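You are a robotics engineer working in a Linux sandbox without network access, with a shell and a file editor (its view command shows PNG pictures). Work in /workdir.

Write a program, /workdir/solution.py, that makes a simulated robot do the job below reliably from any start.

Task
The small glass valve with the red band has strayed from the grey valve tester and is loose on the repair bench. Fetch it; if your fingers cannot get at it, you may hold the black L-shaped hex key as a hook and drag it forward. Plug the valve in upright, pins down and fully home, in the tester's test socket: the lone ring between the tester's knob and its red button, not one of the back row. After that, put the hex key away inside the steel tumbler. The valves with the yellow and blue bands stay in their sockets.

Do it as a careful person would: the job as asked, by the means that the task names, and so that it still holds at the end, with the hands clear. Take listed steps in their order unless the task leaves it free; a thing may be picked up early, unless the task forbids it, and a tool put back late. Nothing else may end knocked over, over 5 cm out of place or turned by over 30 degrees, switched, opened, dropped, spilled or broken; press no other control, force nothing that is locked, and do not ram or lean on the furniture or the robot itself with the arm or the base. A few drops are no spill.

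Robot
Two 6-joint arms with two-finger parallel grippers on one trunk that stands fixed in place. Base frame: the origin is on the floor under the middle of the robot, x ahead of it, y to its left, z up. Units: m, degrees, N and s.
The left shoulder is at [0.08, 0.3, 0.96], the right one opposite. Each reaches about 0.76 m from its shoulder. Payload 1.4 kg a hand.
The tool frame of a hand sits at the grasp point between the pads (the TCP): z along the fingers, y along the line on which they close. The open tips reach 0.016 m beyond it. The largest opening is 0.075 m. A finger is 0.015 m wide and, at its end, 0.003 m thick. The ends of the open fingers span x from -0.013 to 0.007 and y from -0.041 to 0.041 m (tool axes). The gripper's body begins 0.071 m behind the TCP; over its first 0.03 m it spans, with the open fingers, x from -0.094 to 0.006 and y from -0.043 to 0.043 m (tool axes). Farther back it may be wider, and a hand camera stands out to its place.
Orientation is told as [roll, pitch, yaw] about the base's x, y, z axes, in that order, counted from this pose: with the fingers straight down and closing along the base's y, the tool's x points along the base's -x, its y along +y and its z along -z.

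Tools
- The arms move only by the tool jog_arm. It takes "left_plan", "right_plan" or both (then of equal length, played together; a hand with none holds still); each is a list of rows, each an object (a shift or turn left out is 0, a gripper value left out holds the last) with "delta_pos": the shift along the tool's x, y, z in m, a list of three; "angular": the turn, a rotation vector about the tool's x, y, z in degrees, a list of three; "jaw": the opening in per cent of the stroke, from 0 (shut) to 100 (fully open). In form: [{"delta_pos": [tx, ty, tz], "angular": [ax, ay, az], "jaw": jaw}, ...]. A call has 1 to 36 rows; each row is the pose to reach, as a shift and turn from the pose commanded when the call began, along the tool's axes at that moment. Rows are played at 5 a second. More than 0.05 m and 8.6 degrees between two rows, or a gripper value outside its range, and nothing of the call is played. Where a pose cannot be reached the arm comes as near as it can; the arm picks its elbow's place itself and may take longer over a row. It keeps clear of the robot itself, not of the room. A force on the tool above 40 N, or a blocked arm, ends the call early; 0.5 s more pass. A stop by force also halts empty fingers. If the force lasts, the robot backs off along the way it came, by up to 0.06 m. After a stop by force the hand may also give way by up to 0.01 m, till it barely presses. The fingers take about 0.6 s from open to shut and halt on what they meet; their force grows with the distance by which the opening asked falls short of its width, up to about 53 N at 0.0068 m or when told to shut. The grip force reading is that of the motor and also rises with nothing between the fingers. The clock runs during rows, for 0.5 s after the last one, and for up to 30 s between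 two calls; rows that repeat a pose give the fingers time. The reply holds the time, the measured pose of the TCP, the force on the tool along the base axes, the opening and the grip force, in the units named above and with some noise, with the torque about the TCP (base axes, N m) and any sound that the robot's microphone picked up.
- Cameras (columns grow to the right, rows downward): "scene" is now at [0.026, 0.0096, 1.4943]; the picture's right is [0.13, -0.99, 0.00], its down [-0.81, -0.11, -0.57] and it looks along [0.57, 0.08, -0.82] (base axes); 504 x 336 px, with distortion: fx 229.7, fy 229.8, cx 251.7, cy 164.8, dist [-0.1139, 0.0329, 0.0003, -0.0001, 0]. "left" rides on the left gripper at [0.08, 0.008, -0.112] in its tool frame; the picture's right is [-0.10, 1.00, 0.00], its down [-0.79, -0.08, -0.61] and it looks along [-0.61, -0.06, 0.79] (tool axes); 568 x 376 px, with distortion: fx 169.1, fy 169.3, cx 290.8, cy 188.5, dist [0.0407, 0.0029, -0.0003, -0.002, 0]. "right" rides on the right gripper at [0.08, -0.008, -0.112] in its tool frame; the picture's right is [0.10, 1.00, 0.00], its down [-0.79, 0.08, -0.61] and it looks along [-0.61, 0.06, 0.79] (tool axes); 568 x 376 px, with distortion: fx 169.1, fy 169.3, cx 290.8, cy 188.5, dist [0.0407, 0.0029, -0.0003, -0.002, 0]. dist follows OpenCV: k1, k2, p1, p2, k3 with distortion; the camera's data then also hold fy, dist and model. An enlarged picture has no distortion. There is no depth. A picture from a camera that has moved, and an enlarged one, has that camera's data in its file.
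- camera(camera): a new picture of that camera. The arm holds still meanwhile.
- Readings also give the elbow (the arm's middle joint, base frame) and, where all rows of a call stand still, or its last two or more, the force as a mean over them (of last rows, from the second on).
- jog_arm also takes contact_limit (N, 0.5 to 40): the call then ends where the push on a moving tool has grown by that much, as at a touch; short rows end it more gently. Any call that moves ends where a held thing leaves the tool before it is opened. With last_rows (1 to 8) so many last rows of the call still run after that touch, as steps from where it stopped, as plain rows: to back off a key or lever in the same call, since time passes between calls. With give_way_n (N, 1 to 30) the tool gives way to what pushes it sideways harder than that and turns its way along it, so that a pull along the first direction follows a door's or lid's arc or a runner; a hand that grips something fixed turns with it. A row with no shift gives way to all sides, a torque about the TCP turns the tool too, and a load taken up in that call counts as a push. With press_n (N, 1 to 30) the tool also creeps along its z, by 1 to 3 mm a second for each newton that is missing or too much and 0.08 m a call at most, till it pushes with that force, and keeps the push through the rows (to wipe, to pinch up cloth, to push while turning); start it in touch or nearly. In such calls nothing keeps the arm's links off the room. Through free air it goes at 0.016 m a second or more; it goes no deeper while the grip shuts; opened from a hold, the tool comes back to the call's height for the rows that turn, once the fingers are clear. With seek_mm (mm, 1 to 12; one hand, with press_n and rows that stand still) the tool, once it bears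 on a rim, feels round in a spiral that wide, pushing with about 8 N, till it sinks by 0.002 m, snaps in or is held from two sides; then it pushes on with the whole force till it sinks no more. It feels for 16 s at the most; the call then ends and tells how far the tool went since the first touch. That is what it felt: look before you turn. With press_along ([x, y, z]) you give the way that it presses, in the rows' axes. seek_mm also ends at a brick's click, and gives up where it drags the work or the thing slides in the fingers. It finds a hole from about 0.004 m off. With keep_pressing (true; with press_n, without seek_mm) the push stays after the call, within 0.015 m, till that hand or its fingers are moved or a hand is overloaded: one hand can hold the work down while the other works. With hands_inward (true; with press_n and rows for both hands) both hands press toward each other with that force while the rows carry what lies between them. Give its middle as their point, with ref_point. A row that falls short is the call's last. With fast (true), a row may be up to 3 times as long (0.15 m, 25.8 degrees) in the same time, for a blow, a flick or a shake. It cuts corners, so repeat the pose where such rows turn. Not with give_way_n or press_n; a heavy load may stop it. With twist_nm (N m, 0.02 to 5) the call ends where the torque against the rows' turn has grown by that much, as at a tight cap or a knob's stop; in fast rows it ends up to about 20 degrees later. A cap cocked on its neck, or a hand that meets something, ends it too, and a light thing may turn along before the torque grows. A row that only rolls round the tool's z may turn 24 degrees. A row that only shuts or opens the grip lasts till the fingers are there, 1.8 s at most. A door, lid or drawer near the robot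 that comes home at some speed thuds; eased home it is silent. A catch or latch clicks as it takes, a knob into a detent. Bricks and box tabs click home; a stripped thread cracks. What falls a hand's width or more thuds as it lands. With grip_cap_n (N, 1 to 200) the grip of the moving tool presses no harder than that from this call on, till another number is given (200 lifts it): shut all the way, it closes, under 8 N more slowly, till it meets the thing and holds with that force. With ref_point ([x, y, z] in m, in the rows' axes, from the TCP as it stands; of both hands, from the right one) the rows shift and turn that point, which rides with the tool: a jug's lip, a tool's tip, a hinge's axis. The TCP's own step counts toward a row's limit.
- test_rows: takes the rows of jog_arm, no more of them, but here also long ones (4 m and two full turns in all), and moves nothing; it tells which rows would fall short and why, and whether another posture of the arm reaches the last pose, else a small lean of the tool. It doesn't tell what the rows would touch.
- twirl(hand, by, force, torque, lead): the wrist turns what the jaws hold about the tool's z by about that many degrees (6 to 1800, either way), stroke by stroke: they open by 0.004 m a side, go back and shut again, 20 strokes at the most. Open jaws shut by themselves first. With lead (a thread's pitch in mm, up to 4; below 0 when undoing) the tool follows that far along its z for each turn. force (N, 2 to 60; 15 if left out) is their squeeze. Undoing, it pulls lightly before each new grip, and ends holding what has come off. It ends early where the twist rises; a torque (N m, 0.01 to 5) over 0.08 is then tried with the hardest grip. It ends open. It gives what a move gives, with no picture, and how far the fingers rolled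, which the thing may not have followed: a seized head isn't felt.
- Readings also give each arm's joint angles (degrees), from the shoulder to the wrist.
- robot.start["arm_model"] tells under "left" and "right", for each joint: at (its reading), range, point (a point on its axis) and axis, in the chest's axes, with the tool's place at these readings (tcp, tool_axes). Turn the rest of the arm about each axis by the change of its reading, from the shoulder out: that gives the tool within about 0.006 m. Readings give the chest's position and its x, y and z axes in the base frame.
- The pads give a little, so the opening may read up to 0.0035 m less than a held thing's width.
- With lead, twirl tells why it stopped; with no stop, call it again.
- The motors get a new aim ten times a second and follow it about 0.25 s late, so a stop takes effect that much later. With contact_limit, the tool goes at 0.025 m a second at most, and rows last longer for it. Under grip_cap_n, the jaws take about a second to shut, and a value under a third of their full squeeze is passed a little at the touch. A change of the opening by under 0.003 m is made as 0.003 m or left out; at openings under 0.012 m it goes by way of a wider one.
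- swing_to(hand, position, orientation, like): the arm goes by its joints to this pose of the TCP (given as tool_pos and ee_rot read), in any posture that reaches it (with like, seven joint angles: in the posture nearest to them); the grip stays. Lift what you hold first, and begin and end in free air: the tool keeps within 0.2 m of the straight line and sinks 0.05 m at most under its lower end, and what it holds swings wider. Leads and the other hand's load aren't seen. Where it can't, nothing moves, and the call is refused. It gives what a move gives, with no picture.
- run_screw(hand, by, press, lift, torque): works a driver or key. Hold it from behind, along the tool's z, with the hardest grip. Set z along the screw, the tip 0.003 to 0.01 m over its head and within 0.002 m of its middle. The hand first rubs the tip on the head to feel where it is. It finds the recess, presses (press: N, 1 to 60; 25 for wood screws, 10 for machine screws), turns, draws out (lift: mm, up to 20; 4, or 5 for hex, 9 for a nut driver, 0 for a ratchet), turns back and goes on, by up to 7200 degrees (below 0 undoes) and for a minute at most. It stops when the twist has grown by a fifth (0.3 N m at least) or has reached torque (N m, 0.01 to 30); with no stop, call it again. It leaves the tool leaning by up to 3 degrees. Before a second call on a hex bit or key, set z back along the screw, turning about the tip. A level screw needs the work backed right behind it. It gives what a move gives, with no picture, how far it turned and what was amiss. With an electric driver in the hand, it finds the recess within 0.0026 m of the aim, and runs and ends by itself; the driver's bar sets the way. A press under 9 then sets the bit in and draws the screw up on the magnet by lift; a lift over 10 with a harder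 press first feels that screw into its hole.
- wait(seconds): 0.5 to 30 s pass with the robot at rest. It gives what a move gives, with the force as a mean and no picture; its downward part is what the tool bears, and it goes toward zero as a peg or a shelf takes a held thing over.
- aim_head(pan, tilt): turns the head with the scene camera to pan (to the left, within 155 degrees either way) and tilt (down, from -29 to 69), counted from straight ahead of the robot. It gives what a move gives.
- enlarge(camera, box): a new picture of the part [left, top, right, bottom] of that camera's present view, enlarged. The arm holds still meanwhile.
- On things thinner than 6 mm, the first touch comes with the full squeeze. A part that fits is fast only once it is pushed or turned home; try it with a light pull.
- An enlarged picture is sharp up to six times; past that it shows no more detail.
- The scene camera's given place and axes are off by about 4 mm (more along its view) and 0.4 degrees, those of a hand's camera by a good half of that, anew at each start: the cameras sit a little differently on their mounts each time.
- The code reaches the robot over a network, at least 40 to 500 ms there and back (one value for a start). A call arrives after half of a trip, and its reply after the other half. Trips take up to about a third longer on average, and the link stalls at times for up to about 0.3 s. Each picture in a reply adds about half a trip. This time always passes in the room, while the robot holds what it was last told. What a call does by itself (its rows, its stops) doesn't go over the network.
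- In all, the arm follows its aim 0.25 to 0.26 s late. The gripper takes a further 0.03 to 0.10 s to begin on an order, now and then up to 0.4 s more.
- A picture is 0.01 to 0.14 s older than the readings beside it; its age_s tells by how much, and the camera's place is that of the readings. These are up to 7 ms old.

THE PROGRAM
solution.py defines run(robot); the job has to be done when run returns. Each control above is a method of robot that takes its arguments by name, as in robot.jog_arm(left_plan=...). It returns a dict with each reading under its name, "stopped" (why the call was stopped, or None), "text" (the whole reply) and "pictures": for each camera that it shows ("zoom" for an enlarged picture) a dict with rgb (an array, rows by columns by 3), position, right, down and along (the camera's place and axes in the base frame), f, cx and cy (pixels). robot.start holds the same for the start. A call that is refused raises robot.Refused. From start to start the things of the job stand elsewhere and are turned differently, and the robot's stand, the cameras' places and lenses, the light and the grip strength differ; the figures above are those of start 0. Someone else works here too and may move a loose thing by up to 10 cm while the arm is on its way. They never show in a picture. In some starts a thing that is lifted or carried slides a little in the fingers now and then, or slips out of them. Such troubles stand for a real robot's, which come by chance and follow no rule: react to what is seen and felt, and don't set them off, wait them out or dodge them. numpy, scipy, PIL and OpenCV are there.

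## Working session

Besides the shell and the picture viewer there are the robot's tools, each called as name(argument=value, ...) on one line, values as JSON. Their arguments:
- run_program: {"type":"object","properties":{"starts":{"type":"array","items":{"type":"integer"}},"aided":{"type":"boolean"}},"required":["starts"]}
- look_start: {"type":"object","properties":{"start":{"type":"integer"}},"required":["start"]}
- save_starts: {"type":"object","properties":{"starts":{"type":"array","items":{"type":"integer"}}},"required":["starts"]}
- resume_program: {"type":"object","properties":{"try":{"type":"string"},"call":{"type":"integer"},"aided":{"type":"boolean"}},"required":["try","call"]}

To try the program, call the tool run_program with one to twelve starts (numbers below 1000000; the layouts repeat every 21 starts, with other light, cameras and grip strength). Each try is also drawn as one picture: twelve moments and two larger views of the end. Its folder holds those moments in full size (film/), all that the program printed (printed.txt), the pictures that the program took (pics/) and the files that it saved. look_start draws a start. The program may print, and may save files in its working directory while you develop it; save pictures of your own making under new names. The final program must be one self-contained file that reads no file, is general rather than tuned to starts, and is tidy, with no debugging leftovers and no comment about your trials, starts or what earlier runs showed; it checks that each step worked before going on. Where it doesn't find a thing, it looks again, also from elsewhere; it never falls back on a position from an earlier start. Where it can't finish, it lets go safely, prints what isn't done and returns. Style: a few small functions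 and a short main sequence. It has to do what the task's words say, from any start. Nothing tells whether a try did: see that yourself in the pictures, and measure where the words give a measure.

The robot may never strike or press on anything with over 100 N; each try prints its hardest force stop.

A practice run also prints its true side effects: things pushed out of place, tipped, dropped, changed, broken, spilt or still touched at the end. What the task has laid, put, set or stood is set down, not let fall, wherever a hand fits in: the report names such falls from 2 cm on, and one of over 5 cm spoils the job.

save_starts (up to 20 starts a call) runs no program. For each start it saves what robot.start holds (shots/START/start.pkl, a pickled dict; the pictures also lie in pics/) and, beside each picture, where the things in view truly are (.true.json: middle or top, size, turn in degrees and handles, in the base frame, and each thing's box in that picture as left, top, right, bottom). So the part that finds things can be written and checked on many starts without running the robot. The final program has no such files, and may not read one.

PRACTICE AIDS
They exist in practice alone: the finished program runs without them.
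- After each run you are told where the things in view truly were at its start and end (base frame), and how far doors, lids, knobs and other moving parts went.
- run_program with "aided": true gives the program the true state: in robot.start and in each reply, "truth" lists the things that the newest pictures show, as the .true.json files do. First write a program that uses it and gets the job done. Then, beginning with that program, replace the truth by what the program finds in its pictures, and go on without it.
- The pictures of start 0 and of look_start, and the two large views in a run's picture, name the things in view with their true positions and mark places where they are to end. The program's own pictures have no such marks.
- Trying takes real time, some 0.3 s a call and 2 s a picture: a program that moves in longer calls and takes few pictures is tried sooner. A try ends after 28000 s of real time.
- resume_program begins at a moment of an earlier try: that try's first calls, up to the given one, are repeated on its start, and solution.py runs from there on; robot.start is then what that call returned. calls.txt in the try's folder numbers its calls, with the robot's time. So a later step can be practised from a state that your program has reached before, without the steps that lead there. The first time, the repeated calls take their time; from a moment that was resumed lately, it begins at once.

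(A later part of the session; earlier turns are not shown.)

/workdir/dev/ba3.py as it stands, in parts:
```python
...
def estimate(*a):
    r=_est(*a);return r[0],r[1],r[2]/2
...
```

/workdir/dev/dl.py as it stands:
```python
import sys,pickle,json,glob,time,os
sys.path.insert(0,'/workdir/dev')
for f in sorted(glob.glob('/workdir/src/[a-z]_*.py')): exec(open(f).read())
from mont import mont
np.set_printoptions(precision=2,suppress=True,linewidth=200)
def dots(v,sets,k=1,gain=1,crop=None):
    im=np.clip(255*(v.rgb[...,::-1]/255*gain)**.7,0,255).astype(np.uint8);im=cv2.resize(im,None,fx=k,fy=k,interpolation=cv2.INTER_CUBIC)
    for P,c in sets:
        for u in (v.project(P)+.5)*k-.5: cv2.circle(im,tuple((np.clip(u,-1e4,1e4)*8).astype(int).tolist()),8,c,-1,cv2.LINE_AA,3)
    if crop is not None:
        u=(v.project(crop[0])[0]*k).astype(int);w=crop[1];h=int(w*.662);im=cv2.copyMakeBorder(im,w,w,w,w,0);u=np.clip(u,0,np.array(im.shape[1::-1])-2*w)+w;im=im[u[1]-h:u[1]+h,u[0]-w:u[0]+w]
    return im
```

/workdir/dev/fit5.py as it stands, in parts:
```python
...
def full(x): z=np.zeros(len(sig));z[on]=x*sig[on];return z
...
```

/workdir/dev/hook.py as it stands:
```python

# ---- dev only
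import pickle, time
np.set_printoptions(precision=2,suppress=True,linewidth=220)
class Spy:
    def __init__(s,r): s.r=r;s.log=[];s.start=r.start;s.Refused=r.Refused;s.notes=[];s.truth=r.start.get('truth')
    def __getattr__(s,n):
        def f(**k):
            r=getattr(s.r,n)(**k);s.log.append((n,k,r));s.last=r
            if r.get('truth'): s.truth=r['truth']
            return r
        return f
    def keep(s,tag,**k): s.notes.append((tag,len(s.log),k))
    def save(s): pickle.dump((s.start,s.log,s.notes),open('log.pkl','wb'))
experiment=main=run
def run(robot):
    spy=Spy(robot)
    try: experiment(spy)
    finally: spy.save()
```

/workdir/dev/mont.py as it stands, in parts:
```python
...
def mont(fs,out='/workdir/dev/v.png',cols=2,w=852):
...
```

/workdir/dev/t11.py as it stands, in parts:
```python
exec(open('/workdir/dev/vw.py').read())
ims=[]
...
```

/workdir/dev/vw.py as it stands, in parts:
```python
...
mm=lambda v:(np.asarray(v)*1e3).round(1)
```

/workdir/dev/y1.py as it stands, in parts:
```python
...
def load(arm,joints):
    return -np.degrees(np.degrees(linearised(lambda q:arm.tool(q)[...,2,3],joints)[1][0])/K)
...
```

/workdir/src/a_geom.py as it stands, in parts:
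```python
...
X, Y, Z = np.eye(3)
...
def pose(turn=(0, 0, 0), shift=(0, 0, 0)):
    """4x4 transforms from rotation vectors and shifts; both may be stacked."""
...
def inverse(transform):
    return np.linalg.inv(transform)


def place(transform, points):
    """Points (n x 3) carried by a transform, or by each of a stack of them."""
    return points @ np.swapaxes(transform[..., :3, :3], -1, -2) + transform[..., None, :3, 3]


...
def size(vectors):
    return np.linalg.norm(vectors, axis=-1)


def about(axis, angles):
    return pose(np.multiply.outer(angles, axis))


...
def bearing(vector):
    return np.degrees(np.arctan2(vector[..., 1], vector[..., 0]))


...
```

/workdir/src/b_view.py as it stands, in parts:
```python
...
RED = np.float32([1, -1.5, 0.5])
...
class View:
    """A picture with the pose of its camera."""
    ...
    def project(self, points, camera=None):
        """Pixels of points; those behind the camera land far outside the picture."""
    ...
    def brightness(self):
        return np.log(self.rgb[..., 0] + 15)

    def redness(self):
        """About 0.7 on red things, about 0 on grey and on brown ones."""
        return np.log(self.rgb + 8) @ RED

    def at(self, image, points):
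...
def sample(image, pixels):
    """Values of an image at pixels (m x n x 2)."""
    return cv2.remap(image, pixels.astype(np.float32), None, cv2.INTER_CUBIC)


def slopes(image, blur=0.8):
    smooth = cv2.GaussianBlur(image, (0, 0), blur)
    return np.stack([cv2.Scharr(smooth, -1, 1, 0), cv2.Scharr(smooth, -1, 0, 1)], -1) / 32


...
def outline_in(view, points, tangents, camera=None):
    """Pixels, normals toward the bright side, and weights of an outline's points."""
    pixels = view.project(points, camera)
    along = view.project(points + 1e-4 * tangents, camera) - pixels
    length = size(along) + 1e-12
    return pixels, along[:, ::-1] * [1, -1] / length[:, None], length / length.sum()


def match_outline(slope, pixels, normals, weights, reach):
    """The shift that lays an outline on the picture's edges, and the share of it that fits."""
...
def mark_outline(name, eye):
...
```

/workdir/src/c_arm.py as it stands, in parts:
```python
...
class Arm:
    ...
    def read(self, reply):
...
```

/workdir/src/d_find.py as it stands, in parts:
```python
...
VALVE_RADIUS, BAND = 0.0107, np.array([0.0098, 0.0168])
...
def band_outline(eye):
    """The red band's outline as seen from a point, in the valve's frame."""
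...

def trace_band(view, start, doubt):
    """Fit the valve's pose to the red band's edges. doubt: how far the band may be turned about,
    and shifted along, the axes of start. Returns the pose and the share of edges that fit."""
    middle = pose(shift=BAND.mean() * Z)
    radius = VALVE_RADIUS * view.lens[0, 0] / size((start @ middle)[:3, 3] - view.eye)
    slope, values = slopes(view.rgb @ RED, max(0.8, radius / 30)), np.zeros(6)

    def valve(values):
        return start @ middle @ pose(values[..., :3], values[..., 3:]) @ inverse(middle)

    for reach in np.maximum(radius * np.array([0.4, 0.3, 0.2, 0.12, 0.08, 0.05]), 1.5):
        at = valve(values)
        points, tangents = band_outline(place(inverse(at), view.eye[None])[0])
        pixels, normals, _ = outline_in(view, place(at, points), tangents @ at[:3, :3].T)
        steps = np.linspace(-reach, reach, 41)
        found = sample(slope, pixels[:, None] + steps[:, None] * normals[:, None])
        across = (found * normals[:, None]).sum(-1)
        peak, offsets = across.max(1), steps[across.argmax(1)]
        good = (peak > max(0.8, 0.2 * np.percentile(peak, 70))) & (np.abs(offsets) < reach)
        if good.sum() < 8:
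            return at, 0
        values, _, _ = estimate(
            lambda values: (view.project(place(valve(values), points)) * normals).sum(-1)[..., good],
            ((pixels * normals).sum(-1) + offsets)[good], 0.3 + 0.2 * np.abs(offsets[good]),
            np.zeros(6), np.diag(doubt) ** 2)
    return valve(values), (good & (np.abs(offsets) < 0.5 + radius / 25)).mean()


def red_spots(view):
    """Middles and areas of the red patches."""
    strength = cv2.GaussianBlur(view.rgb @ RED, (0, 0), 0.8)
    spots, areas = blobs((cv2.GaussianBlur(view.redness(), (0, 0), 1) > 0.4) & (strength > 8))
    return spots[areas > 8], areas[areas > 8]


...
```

View /workdir/dev/v.png

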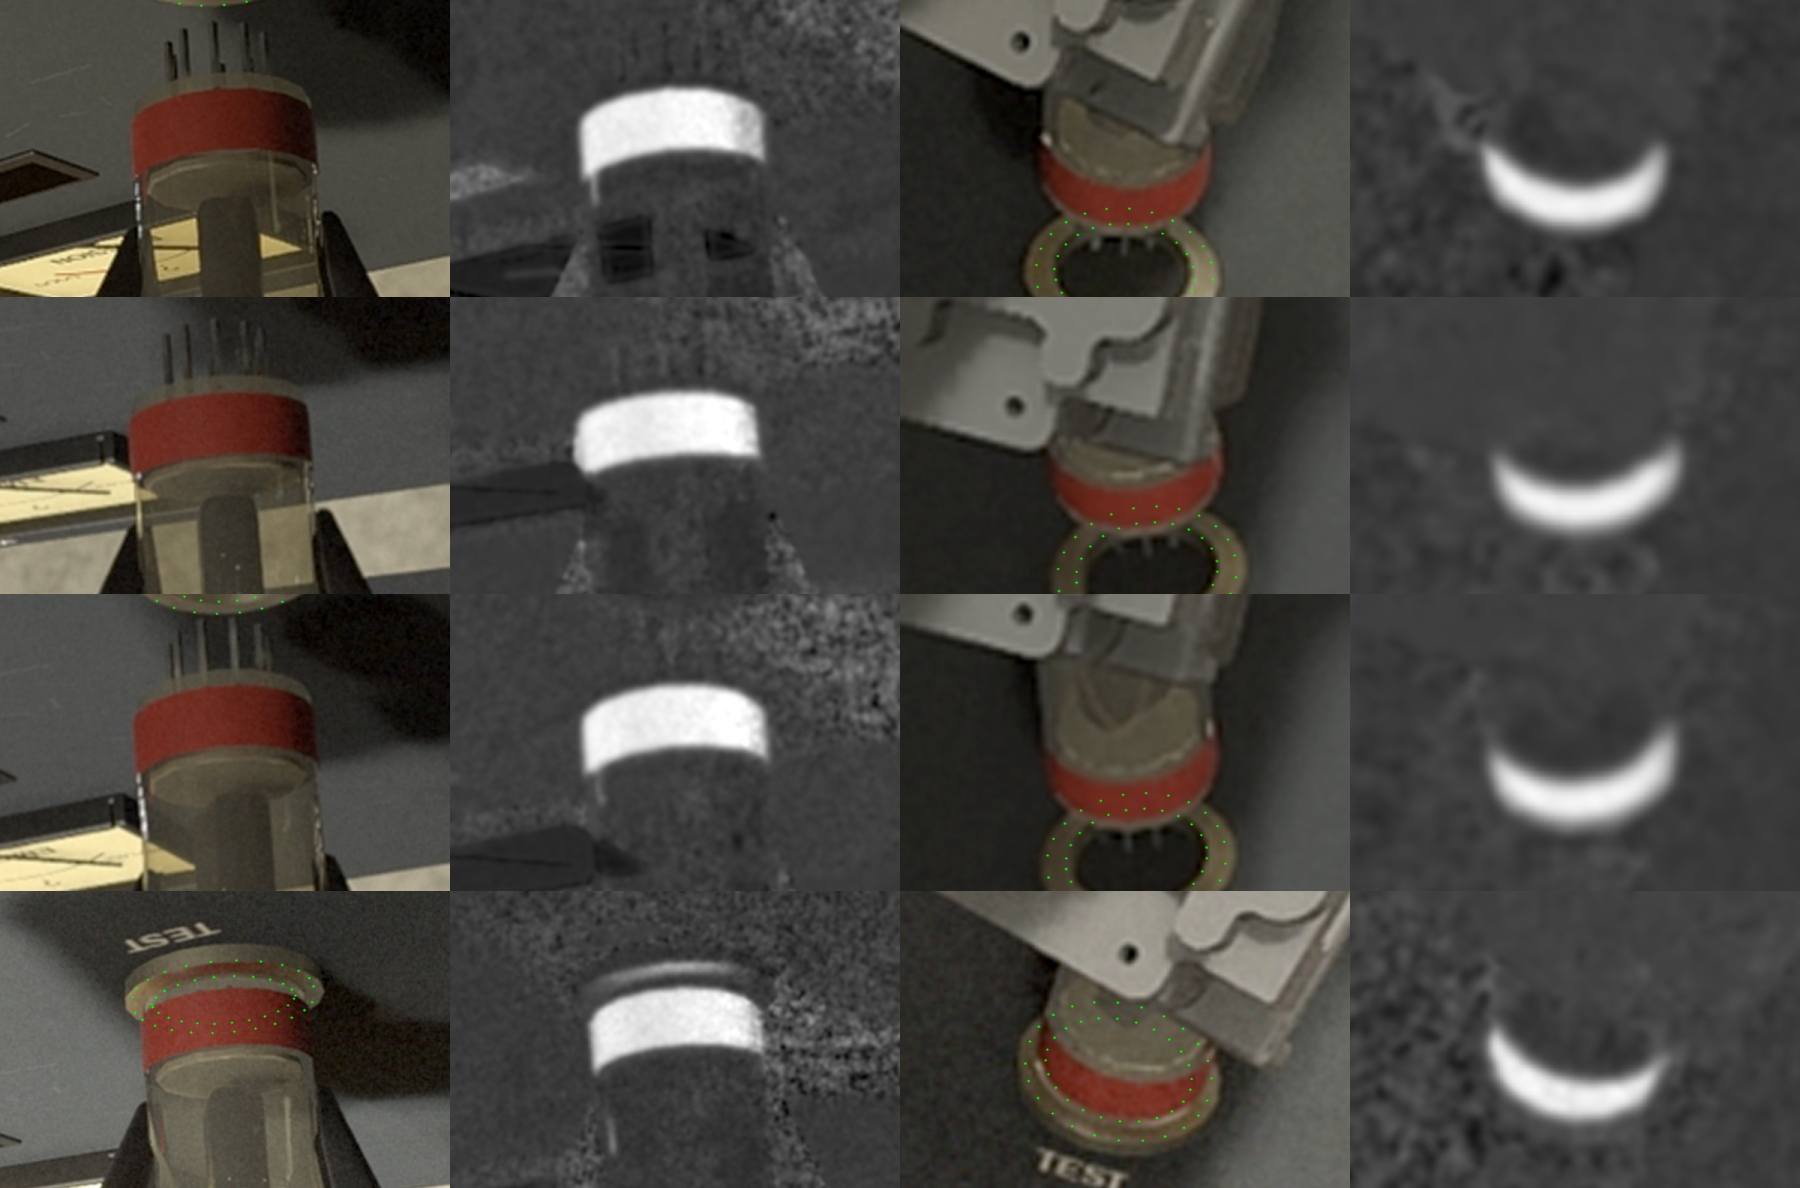

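```bash
cd /workdir && python3 - <<'EOF'
s=open('src/d_find.py').read()
a=s.index("def trace_band");b=s.index("def red_spots")
s=s[:a]+'''def band_edges(view, valve, search):
    """Points of the band's outline, with the normals and the distances along them at which the
    picture shows its edges. The band is looked for as far as search from where it should be."""
    scale = view.scale(valve[:3, 3])
    slope = slopes(view.redness(max(0.8, 0.0003 * scale)))
    points, tangents = band_outline(place(inverse(valve), view.eye[None])[0])
    pixels, normals, weights = outline_in(view, place(valve, points), tangents @ valve[:3, :3].T)
    if search:
        pixels = pixels + match_outline(slope, pixels, normals, weights, search * scale)[0]
    steps = np.linspace(-1, 1, 41) * max(1.5, 0.001 * scale)
    across = (sample(slope, pixels[:, None] + steps[:, None] * normals[:, None]) * normals[:, None]).sum(-1)
    best = across.argmax(1)
    good = (across.max(1) > max(0.06, 0.5 * np.percentile(across.max(1), 75))) & (best % 40 > 0)
    return points[good], normals[good], ((pixels * normals).sum(-1) + steps[best])[good]


def trace_band(views, start, doubt):
    """Fit the valve's pose to the red band's edges. doubt: how far the band may be turned about,
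    and shifted along, the axes of start. Returns the pose and the share of the edges seen."""
    middle, values = pose(shift=BAND.mean() * Z), np.zeros(6)

    def valve(values):
        return start @ middle @ pose(values[..., :3], values[..., 3:]) @ inverse(middle)

    def model(values):
        return np.concatenate([(view.project(place(valve(values), points)) * normals).sum(-1)
                               for view, (points, normals, _) in zip(views, edges)], -1)

    for search in (3 * max(doubt[3:]), 0, 0):
        edges = [band_edges(view, valve(values), search) for view in views]
        shares = [len(points) / 32 for points, _, _ in edges]
        edges = [[part[:len(part) * (share > 0.4)] for part in edge] for edge, share in zip(edges, shares)]
        measured = np.concatenate([distances for _, _, distances in edges])
        if not len(measured):
            return start, 0
        noise = np.concatenate([np.full(len(edge[0]), 0.4 + 0.0002 * view.scale(start[:3, 3]))
                                for view, edge in zip(views, edges)])
        values, _, _ = estimate(model, measured, noise, np.zeros(6), np.diag(doubt) ** 2)
    return valve(values), shares


def on_socket(view):
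    """The view, shifted so that the test socket falls exactly where the picture shows it."""
    outline = outline_in(view, *mark_outline("socket", view.eye))
    shift, share = match_outline(slopes(view.brightness(), 1.2), *outline, 0.003 * view.scale(0 * Z))
    x, y = view.lens[:2, 2] + shift * (share > 0.45)
    view = View(dict(view.picture, cx=x, cy=y), view.pose)
    view.share=share,shift
    return view


'''+s[b:]
open('src/d_find.py','w').write(s)
s=open('src/b_view.py').read()
s=s.replace('''    def redness(self):
        """About 0.7 on red things, about 0 on grey and on brown ones."""
        return np.log(self.rgb + 8) @ RED
''','''    def redness(self, blur=0.5):
        """About 1 on red things, about 0 on grey and on brown ones."""
        return np.log(cv2.GaussianBlur(self.rgb, (0, 0), blur) + 5) @ RED

    def scale(self, point):
        """Pixels to the metre at a point."""
        return self.lens[0, 0] / size(point - self.eye)
''')
open('src/b_view.py','w').write(s)
EOF
cat > dev/t12.py <<'EOF'
exec(open('/workdir/dev/vw.py').read())
P=pickle.load(open('/workdir/dev/pairs.pkl','rb'));rng=np.random.default_rng(0)
for p in P:
    if p[8]>6: continue
    V=[on_socket(View(*p[2:4])),on_socket(View(*p[4:6]))];c=p[7]
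    h=bearing(-V[0].eye);out=[]
    for k in range(2):
        st=pose(shift=c-.033*Z+rng.normal(size=3)*.003)@about(Z,h)@about(Y,rng.normal()*3)
        v,sh=trace_band(V if k==0 else V[:1],st,[1,3,.01,.004,.002,.004]);out.append((mm(place(v,.033*Z[None])[0]-c),np.degrees(v[:2,2]).round(1),np.round(sh,2)))
    print(p[0][2:],p[1],mm(c-.033*Z),p[8],'ring',[(round(v.share[0],2),mm(v.share[1]/v.scale(0*Z)).tolist()) for v in V].__repr__().replace('np.float64',''),*out[0],'|',*out[1][:2])
EOF
python3 dev/t12.py
```

```text
6_start3 42 [-2.  1. 15.] 0 ring [((0.81), [-0.1, -0.0]), ((0.86), [-0.2, 0.1])] [-0.5  0.5  0.3] [-1.5  2.5] [0.88 0.66] | [-0.5  0.2  0.2] [-0.3  1.2]
6_start3 53 [-1.  1.  8.] 2 ring [((0.69), [-0.3, -0.1]), ((0.74), [-0.3, 0.0])] [-0.1  0.7  0.3] [-0.   1.1] [0.91 0.62] | [-1.8  1.7  1.1] [-0.5  1.1]
6_start8 42 [-3.  0. 16.] 1 ring [((0.76), [-0.0, -0.1]), ((0.86), [0.5, 0.3])] [-0.6 -0.4  0.1] [-0.8  1.9] [0.91 0.59] | [-2.4  0.2  0.6] [-1.2  1.9]
6_start8 75 [-5.  0. 15.] 0 ring [((0.77), [0.1, -0.1]), ((0.89), [0.5, 0.4])] [-0.1  0.3  0.4] [-1.7  1.4] [0.88 0.59] | [-0.9  0.4  0.7] [-1.6  1.1]
6_start8 85 [-2. -1. 13.] 1 ring [((0.75), [0.1, -0.0]), ((0.86), [0.4, 0.4])] [-0.1  0.   0.5] [-0.4  1.1] [0.88 0.59] | [-0.8  0.1  0.8] [0.1 0.6]
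6_start11 76 [-2.  0. 14.] 2 ring [((0.83), [-0.1, 0.0]), ((0.91), [-0.3, 0.4])] [-1.2 -0.4  0.3] [-4.6 -1.9] [0.75 0.41] | [ 2.2  0.9 -1.1] [-0.4 -0.2]
6_start11 108 [ 0.  1. 13.] 0 ring [((0.76), [-0.2, -0.0]), ((1.0), [-0.2, 0.3])] [-2.3 -0.9  1.3] [-5.8 -1.3] [0.75 0.53] | [ 5.8  2.2 -2.3] [-0.4  0.7]
6_start11 119 [-3. -2. 11.] 3 ring [((0.76), [-0.0, 0.0]), ((0.71), [-0.3, 0.3])] [-3.2 -0.7  1.3] [-5.7 -2.6] [0.62 0.53] | [ 1.2  0.7 -0.5] [-1.3 -1. ]
6_start14 42 [-3. -1. 16.] 1 ring [((0.75), [0.3, -0.2]), ((0.86), [0.1, 0.1])] [-0.3  0.4  0.1] [-0.5  0.9] [0.91 0.72] | [ 1.7 -0.6 -0.7] [ 0.8 -0.1]
6_start14 53 [-2.  0. 12.] 2 ring [((0.76), [0.0, -0.0]), ((0.79), [0.1, 0.1])] [-0.2  0.6  0.2] [-0.2  0.8] [0.88 0.66] | [ 1.   0.  -0.3] [ 2.3 -0.3]
6_start14 64 [-1.  0. 12.] 4 ring [((0.7), [-0.6, -0.3]), ((0.82), [0.1, 0.1])] [-1.3  0.4  0.4] [1.7 0.3] [0.91 0.78] | [-1.   0.1  0.1] [ 3.2 -0.6]
6_start14 74 [-1.  1. 13.] 5 ring [((0.71), [-0.8, -0.3]), ((0.82), [0.1, 0.1])] [-0.6 -0.1  0.7] [3.9 0.4] [0.97 0.72] | [ 1.8 -1.1 -0.3] [ 5.8 -0.6]
6_start14 108 [-3. -2. 11.] 1 ring [((0.77), [-0.2, -0.1]), ((0.78), [-0.0, 0.1])] [ 0.2 -0.2  0.7] [-0.8  1.3] [0.94 0.62] | [-2.5  0.7  1.8] [-1.9  1.2]
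8_start14 8 [-1.  1.  7.] 1 ring [((0.72), [-0.1, -0.1]), ((0.64), [0.1, 0.3])] [-0.3 -0.2  0.7] [-0.5  1.1] [0.91 0.72] | [-1.2  0.   1.1] [-0.5  0.6]
8_start14 25 [0. 0. 7.] 3 ring [((0.71), [0.0, 0.3]), ((0.71), [0.1, 0.3])] [-0.3 -0.   0.5] [0.9 0.6] [0.94 0.72] | [-0.  -0.2  0.4] [ 2.5 -0.3]
8_start14 44 [-3.  0.  9.] 3 ring [((0.71), [-0.0, -0.1]), ((0.71), [0.0, 0.3])] [-0.8 -0.1  0.8] [0.5 1.2] [0.81 0.69] | [ 0.3 -0.6  0.3] [1.9 0.5]
8_start14 65 [-2.  2.  7.] 3 ring [((0.72), [-0.1, -0.0]), ((0.72), [0.0, 0.3])] [-0.5 -0.   0.9] [1.  1.2] [0.91 0.69] | [-0.1 -0.4  0.6] [2.3 0.2]
8_start14 82 [ 2.  0. 10.] 4 ring [((0.67), [-0.6, -0.4]), ((0.84), [0.0, 0.2])] [-0.4 -0.2  0.4] [3.1 0.3] [0.94 0.72] | [-2.2  0.3  1.1] [2.4 0. ]
9_start14 7 [-1.  1.  4.] 1 ring [((0.56), [0.2, 0.3]), ((0.68), [0.0, 0.3])] [-0.1 -0.3  0.3] [-0.5  0.5] [0.94 0.62] | [-1.8  0.3  0.9] [-0.6  0.4]
9_start14 14 [-1.  0. -5.] 1 ring [((0.3), [-1.5, -1.8]), ((0.29), [0.6, -2.1])] [-1.2  0.4  1.2] [-4.6  2.4] [0.94 0.56] | [-2.6  0.9  1.6] [-4.7  2.3]
0_start14 7 [-1.  0. 10.] 1 ring [((0.64), [1.1, -0.0]), ((0.77), [0.1, 0.3])] [-0.5  0.4  0.3] [-1.9  1.7] [0.94 0.66] | [-1.2  0.6  0.5] [-2.1  1.5]
1_start14 7 [ 0.  2. 10.] 0 ring [((0.67), [0.4, 0.1]), ((0.79), [0.1, 0.3])] [-0.3  0.1 -0.2] [-1.7  1.3] [0.94 0.66] | [-0.5  0.1 -0.2] [-1.2  0.8]
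1_start14 16 [-1.  0. -5.] 1 ring [((0.37), [-0.3, -2.0]), ((0.39), [0.7, 0.4])] [-0.4  0.7  0.9] [-2.9  1.9] [0.88 0.59] | [-1.4  1.1  1.3] [-3.1  2.1]
1_start14 25 [-1. -1.  9.] 2 ring [((0.68), [0.4, 0.0]), ((0.78), [0.1, 0.2])] [-0.3  0.7  0.3] [-1.9  1.8] [0.94 0.78] | [-0.9  0.8  0.5] [-3.   2.2]
1_start14 34 [ 0.  0. -5.] 0 ring [((0.34), [-1.0, -1.9]), ((0.35), [-0.2, 1.8])] [-0.9  0.3  0.7] [-1.6  1. ] [0.94 0.62] | [-2.8  1.1  1.5] [-2.   1.2]
1_start14 44 [-1.  0. 12.] 1 ring [((0.74), [0.1, 0.0]), ((0.84), [0.0, 0.3])] [-0.2 -0.   0.2] [-0.8  1.5] [0.88 0.72] | [-1.5  0.4  0.7] [-2.1  1.9]
1_start14 53 [ 0.  0. -5.] 0 ring [((0.37), [-0.2, -2.1]), ((0.35), [0.2, 0.6])] [-0.2  0.4  0.3] [-0.9  0.8] [1.   0.56] | [-2.2  1.2  1.2] [-2.2  1.4]
1_start14 62 [-1.  0. 12.] 1 ring [((0.74), [0.1, 0.0]), ((0.84), [0.0, 0.3])] [ 0.1 -0.3  0.3] [0.4 1.1] [0.84 0.81] | [ 0.6 -0.6  0.1] [0.3 1.1]
1_start14 71 [ 0.  0. -5.] 0 ring [((0.33), [-0.3, -2.1]), ((0.37), [1.0, 1.8])] [-0.9  0.5  0.7] [-2.3  1.2] [0.91 0.59] | [-3.4  1.5  1.7] [-3.4  1.7]
```

```bash
cd /workdir && cat > dev/t13.py <<'EOF'
exec(open('/workdir/dev/vw.py').read())
P=pickle.load(open('/workdir/dev/pairs.pkl','rb'));ims=[]
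for p in [p for p in P if (p[0][-2:],p[1]) in(('11',108),('t3',42))]:
    V=[on_socket(View(*p[2:4])),on_socket(View(*p[4:6]))];c=p[7]
    st=pose(shift=c-.033*Z)@about(Z,bearing(-V[0].eye))
    f,sh=trace_band(V,st,[.1,.1,.01,.004,.002,.004]);print(mm(f[:3,3]),mm(st[:3,3]),sh)
    for v in V:
        pts,n,d=band_edges(v,f,0);print(np.round(pts[:,2]*1e3).astype(int),(d-(v.project(place(f,pts))*n).sum(1)).round(1))
        k=300/(.016*v.scale(c));O=place(f,band_outline(place(inverse(f),v.eye[None])[0])[0])
        ims.append(dots(v,[(O,(0,255,0))],k=k,gain=3 if '11' in p[0] else 1,crop=((c-.02*Z)[None],300)))
        v.rgb=np.repeat(np.clip(v.redness(max(0.8, 0.0003 * v.scale(c)))[...,None]*200+40,0,255),3,-1)
        ims.append(dots(v,[(O,(0,0,255))],k=k,crop=((c-.02*Z)[None],300)))
mont(ims,cols=4,w=450)
EOF
python3 dev/t13.py
```

```text
[-1.9  0.6 14.9] [-2.  1. 15.] [0.90625, 0.65625]
[10 10 10 10 10 10 10 10 10 10 17 17 17 17 17 17 17 17 11 12 13 14 14 15 11 12 13 14 14] [ 0.4  0.8  0.4 -0.2  0.2  0.2  0.   0.  -0.4 -0.4  1.5  1.3  1.3  0.9  0.6 -0.2 -0.6 -0.4 -0.9 -0.8 -0.6 -0.6 -0.6 -0.9  0.2  0.4  0.4  0.   0. ]
[10 10 10 10 10 10 10 10 10 10 17 17 17 17 17 17 17 17 11 12 13] [-1.  -0.4  0.1  0.4  0.7  0.9  1.   0.9  0.5  0.2  0.9  0.6 -0.1 -0.1 -0.3 -0.8 -0.9 -1.3 -0.6 -0.6 -0.7]
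[ 5.5  2.9 10.9] [ 0.  1. 13.] [0.84375, 0.25]
[10 10 10 10 10 10 10 10 10 10 17 17 17 17 17 17 17 17 17 17 11 12 13 14 14 13 14] [-0.4  0.2  0.5  1.1  1.1  1.1  1.3  0.7  0.   0.4  1.4  1.8  0.7  0.9  0.4  0.5  0.5  0.2  0.   0.2  0.2 -0.2 -0.7 -0.5 -0.5  0.   0.9]
[10 10 10 10 17 12 13 15] [-0.9  1.4  1.1 -0.7 -0.3 -0.7 -0.7  0.8]
```

View /workdir/dev/v.png

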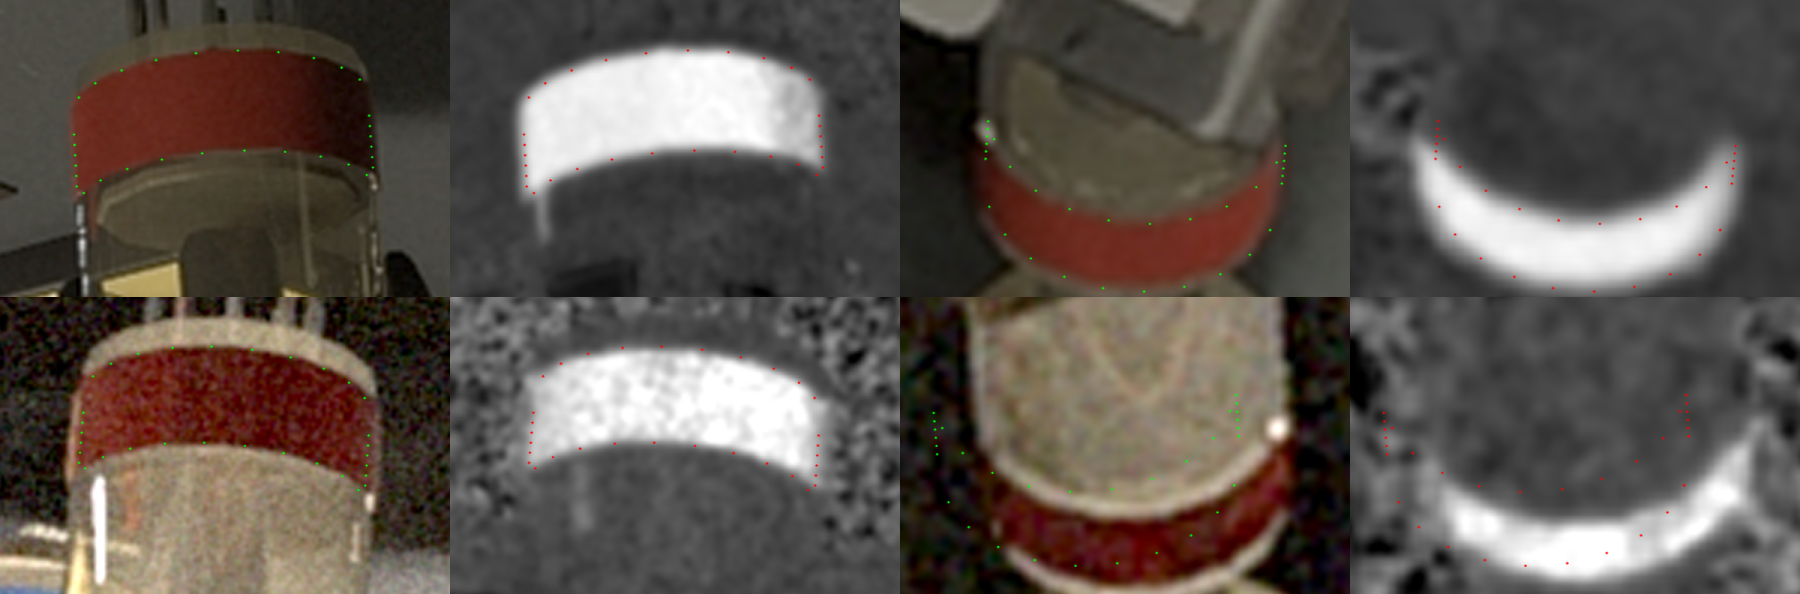

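```bash
cd /workdir; wc -l src/*.py; cat dev/build.sh
```

```text
  106 src/a_geom.py
  204 src/b_view.py
  186 src/c_arm.py
  212 src/d_find.py
  160 src/e_plan.py
   52 src/f_things.py
  246 src/g_job.py
 1166 total
#!/bin/bash
# build.sh [experiment.py]: concatenates src/ (plus dev hook and experiment) into solution.py
cd /workdir
if [ -n "$1" ]; then cat src/[a-z]_*.py dev/hook.py "$1" > solution.py; else cat src/[a-z]_*.py > solution.py; fi
python3 -m py_compile solution.py
```

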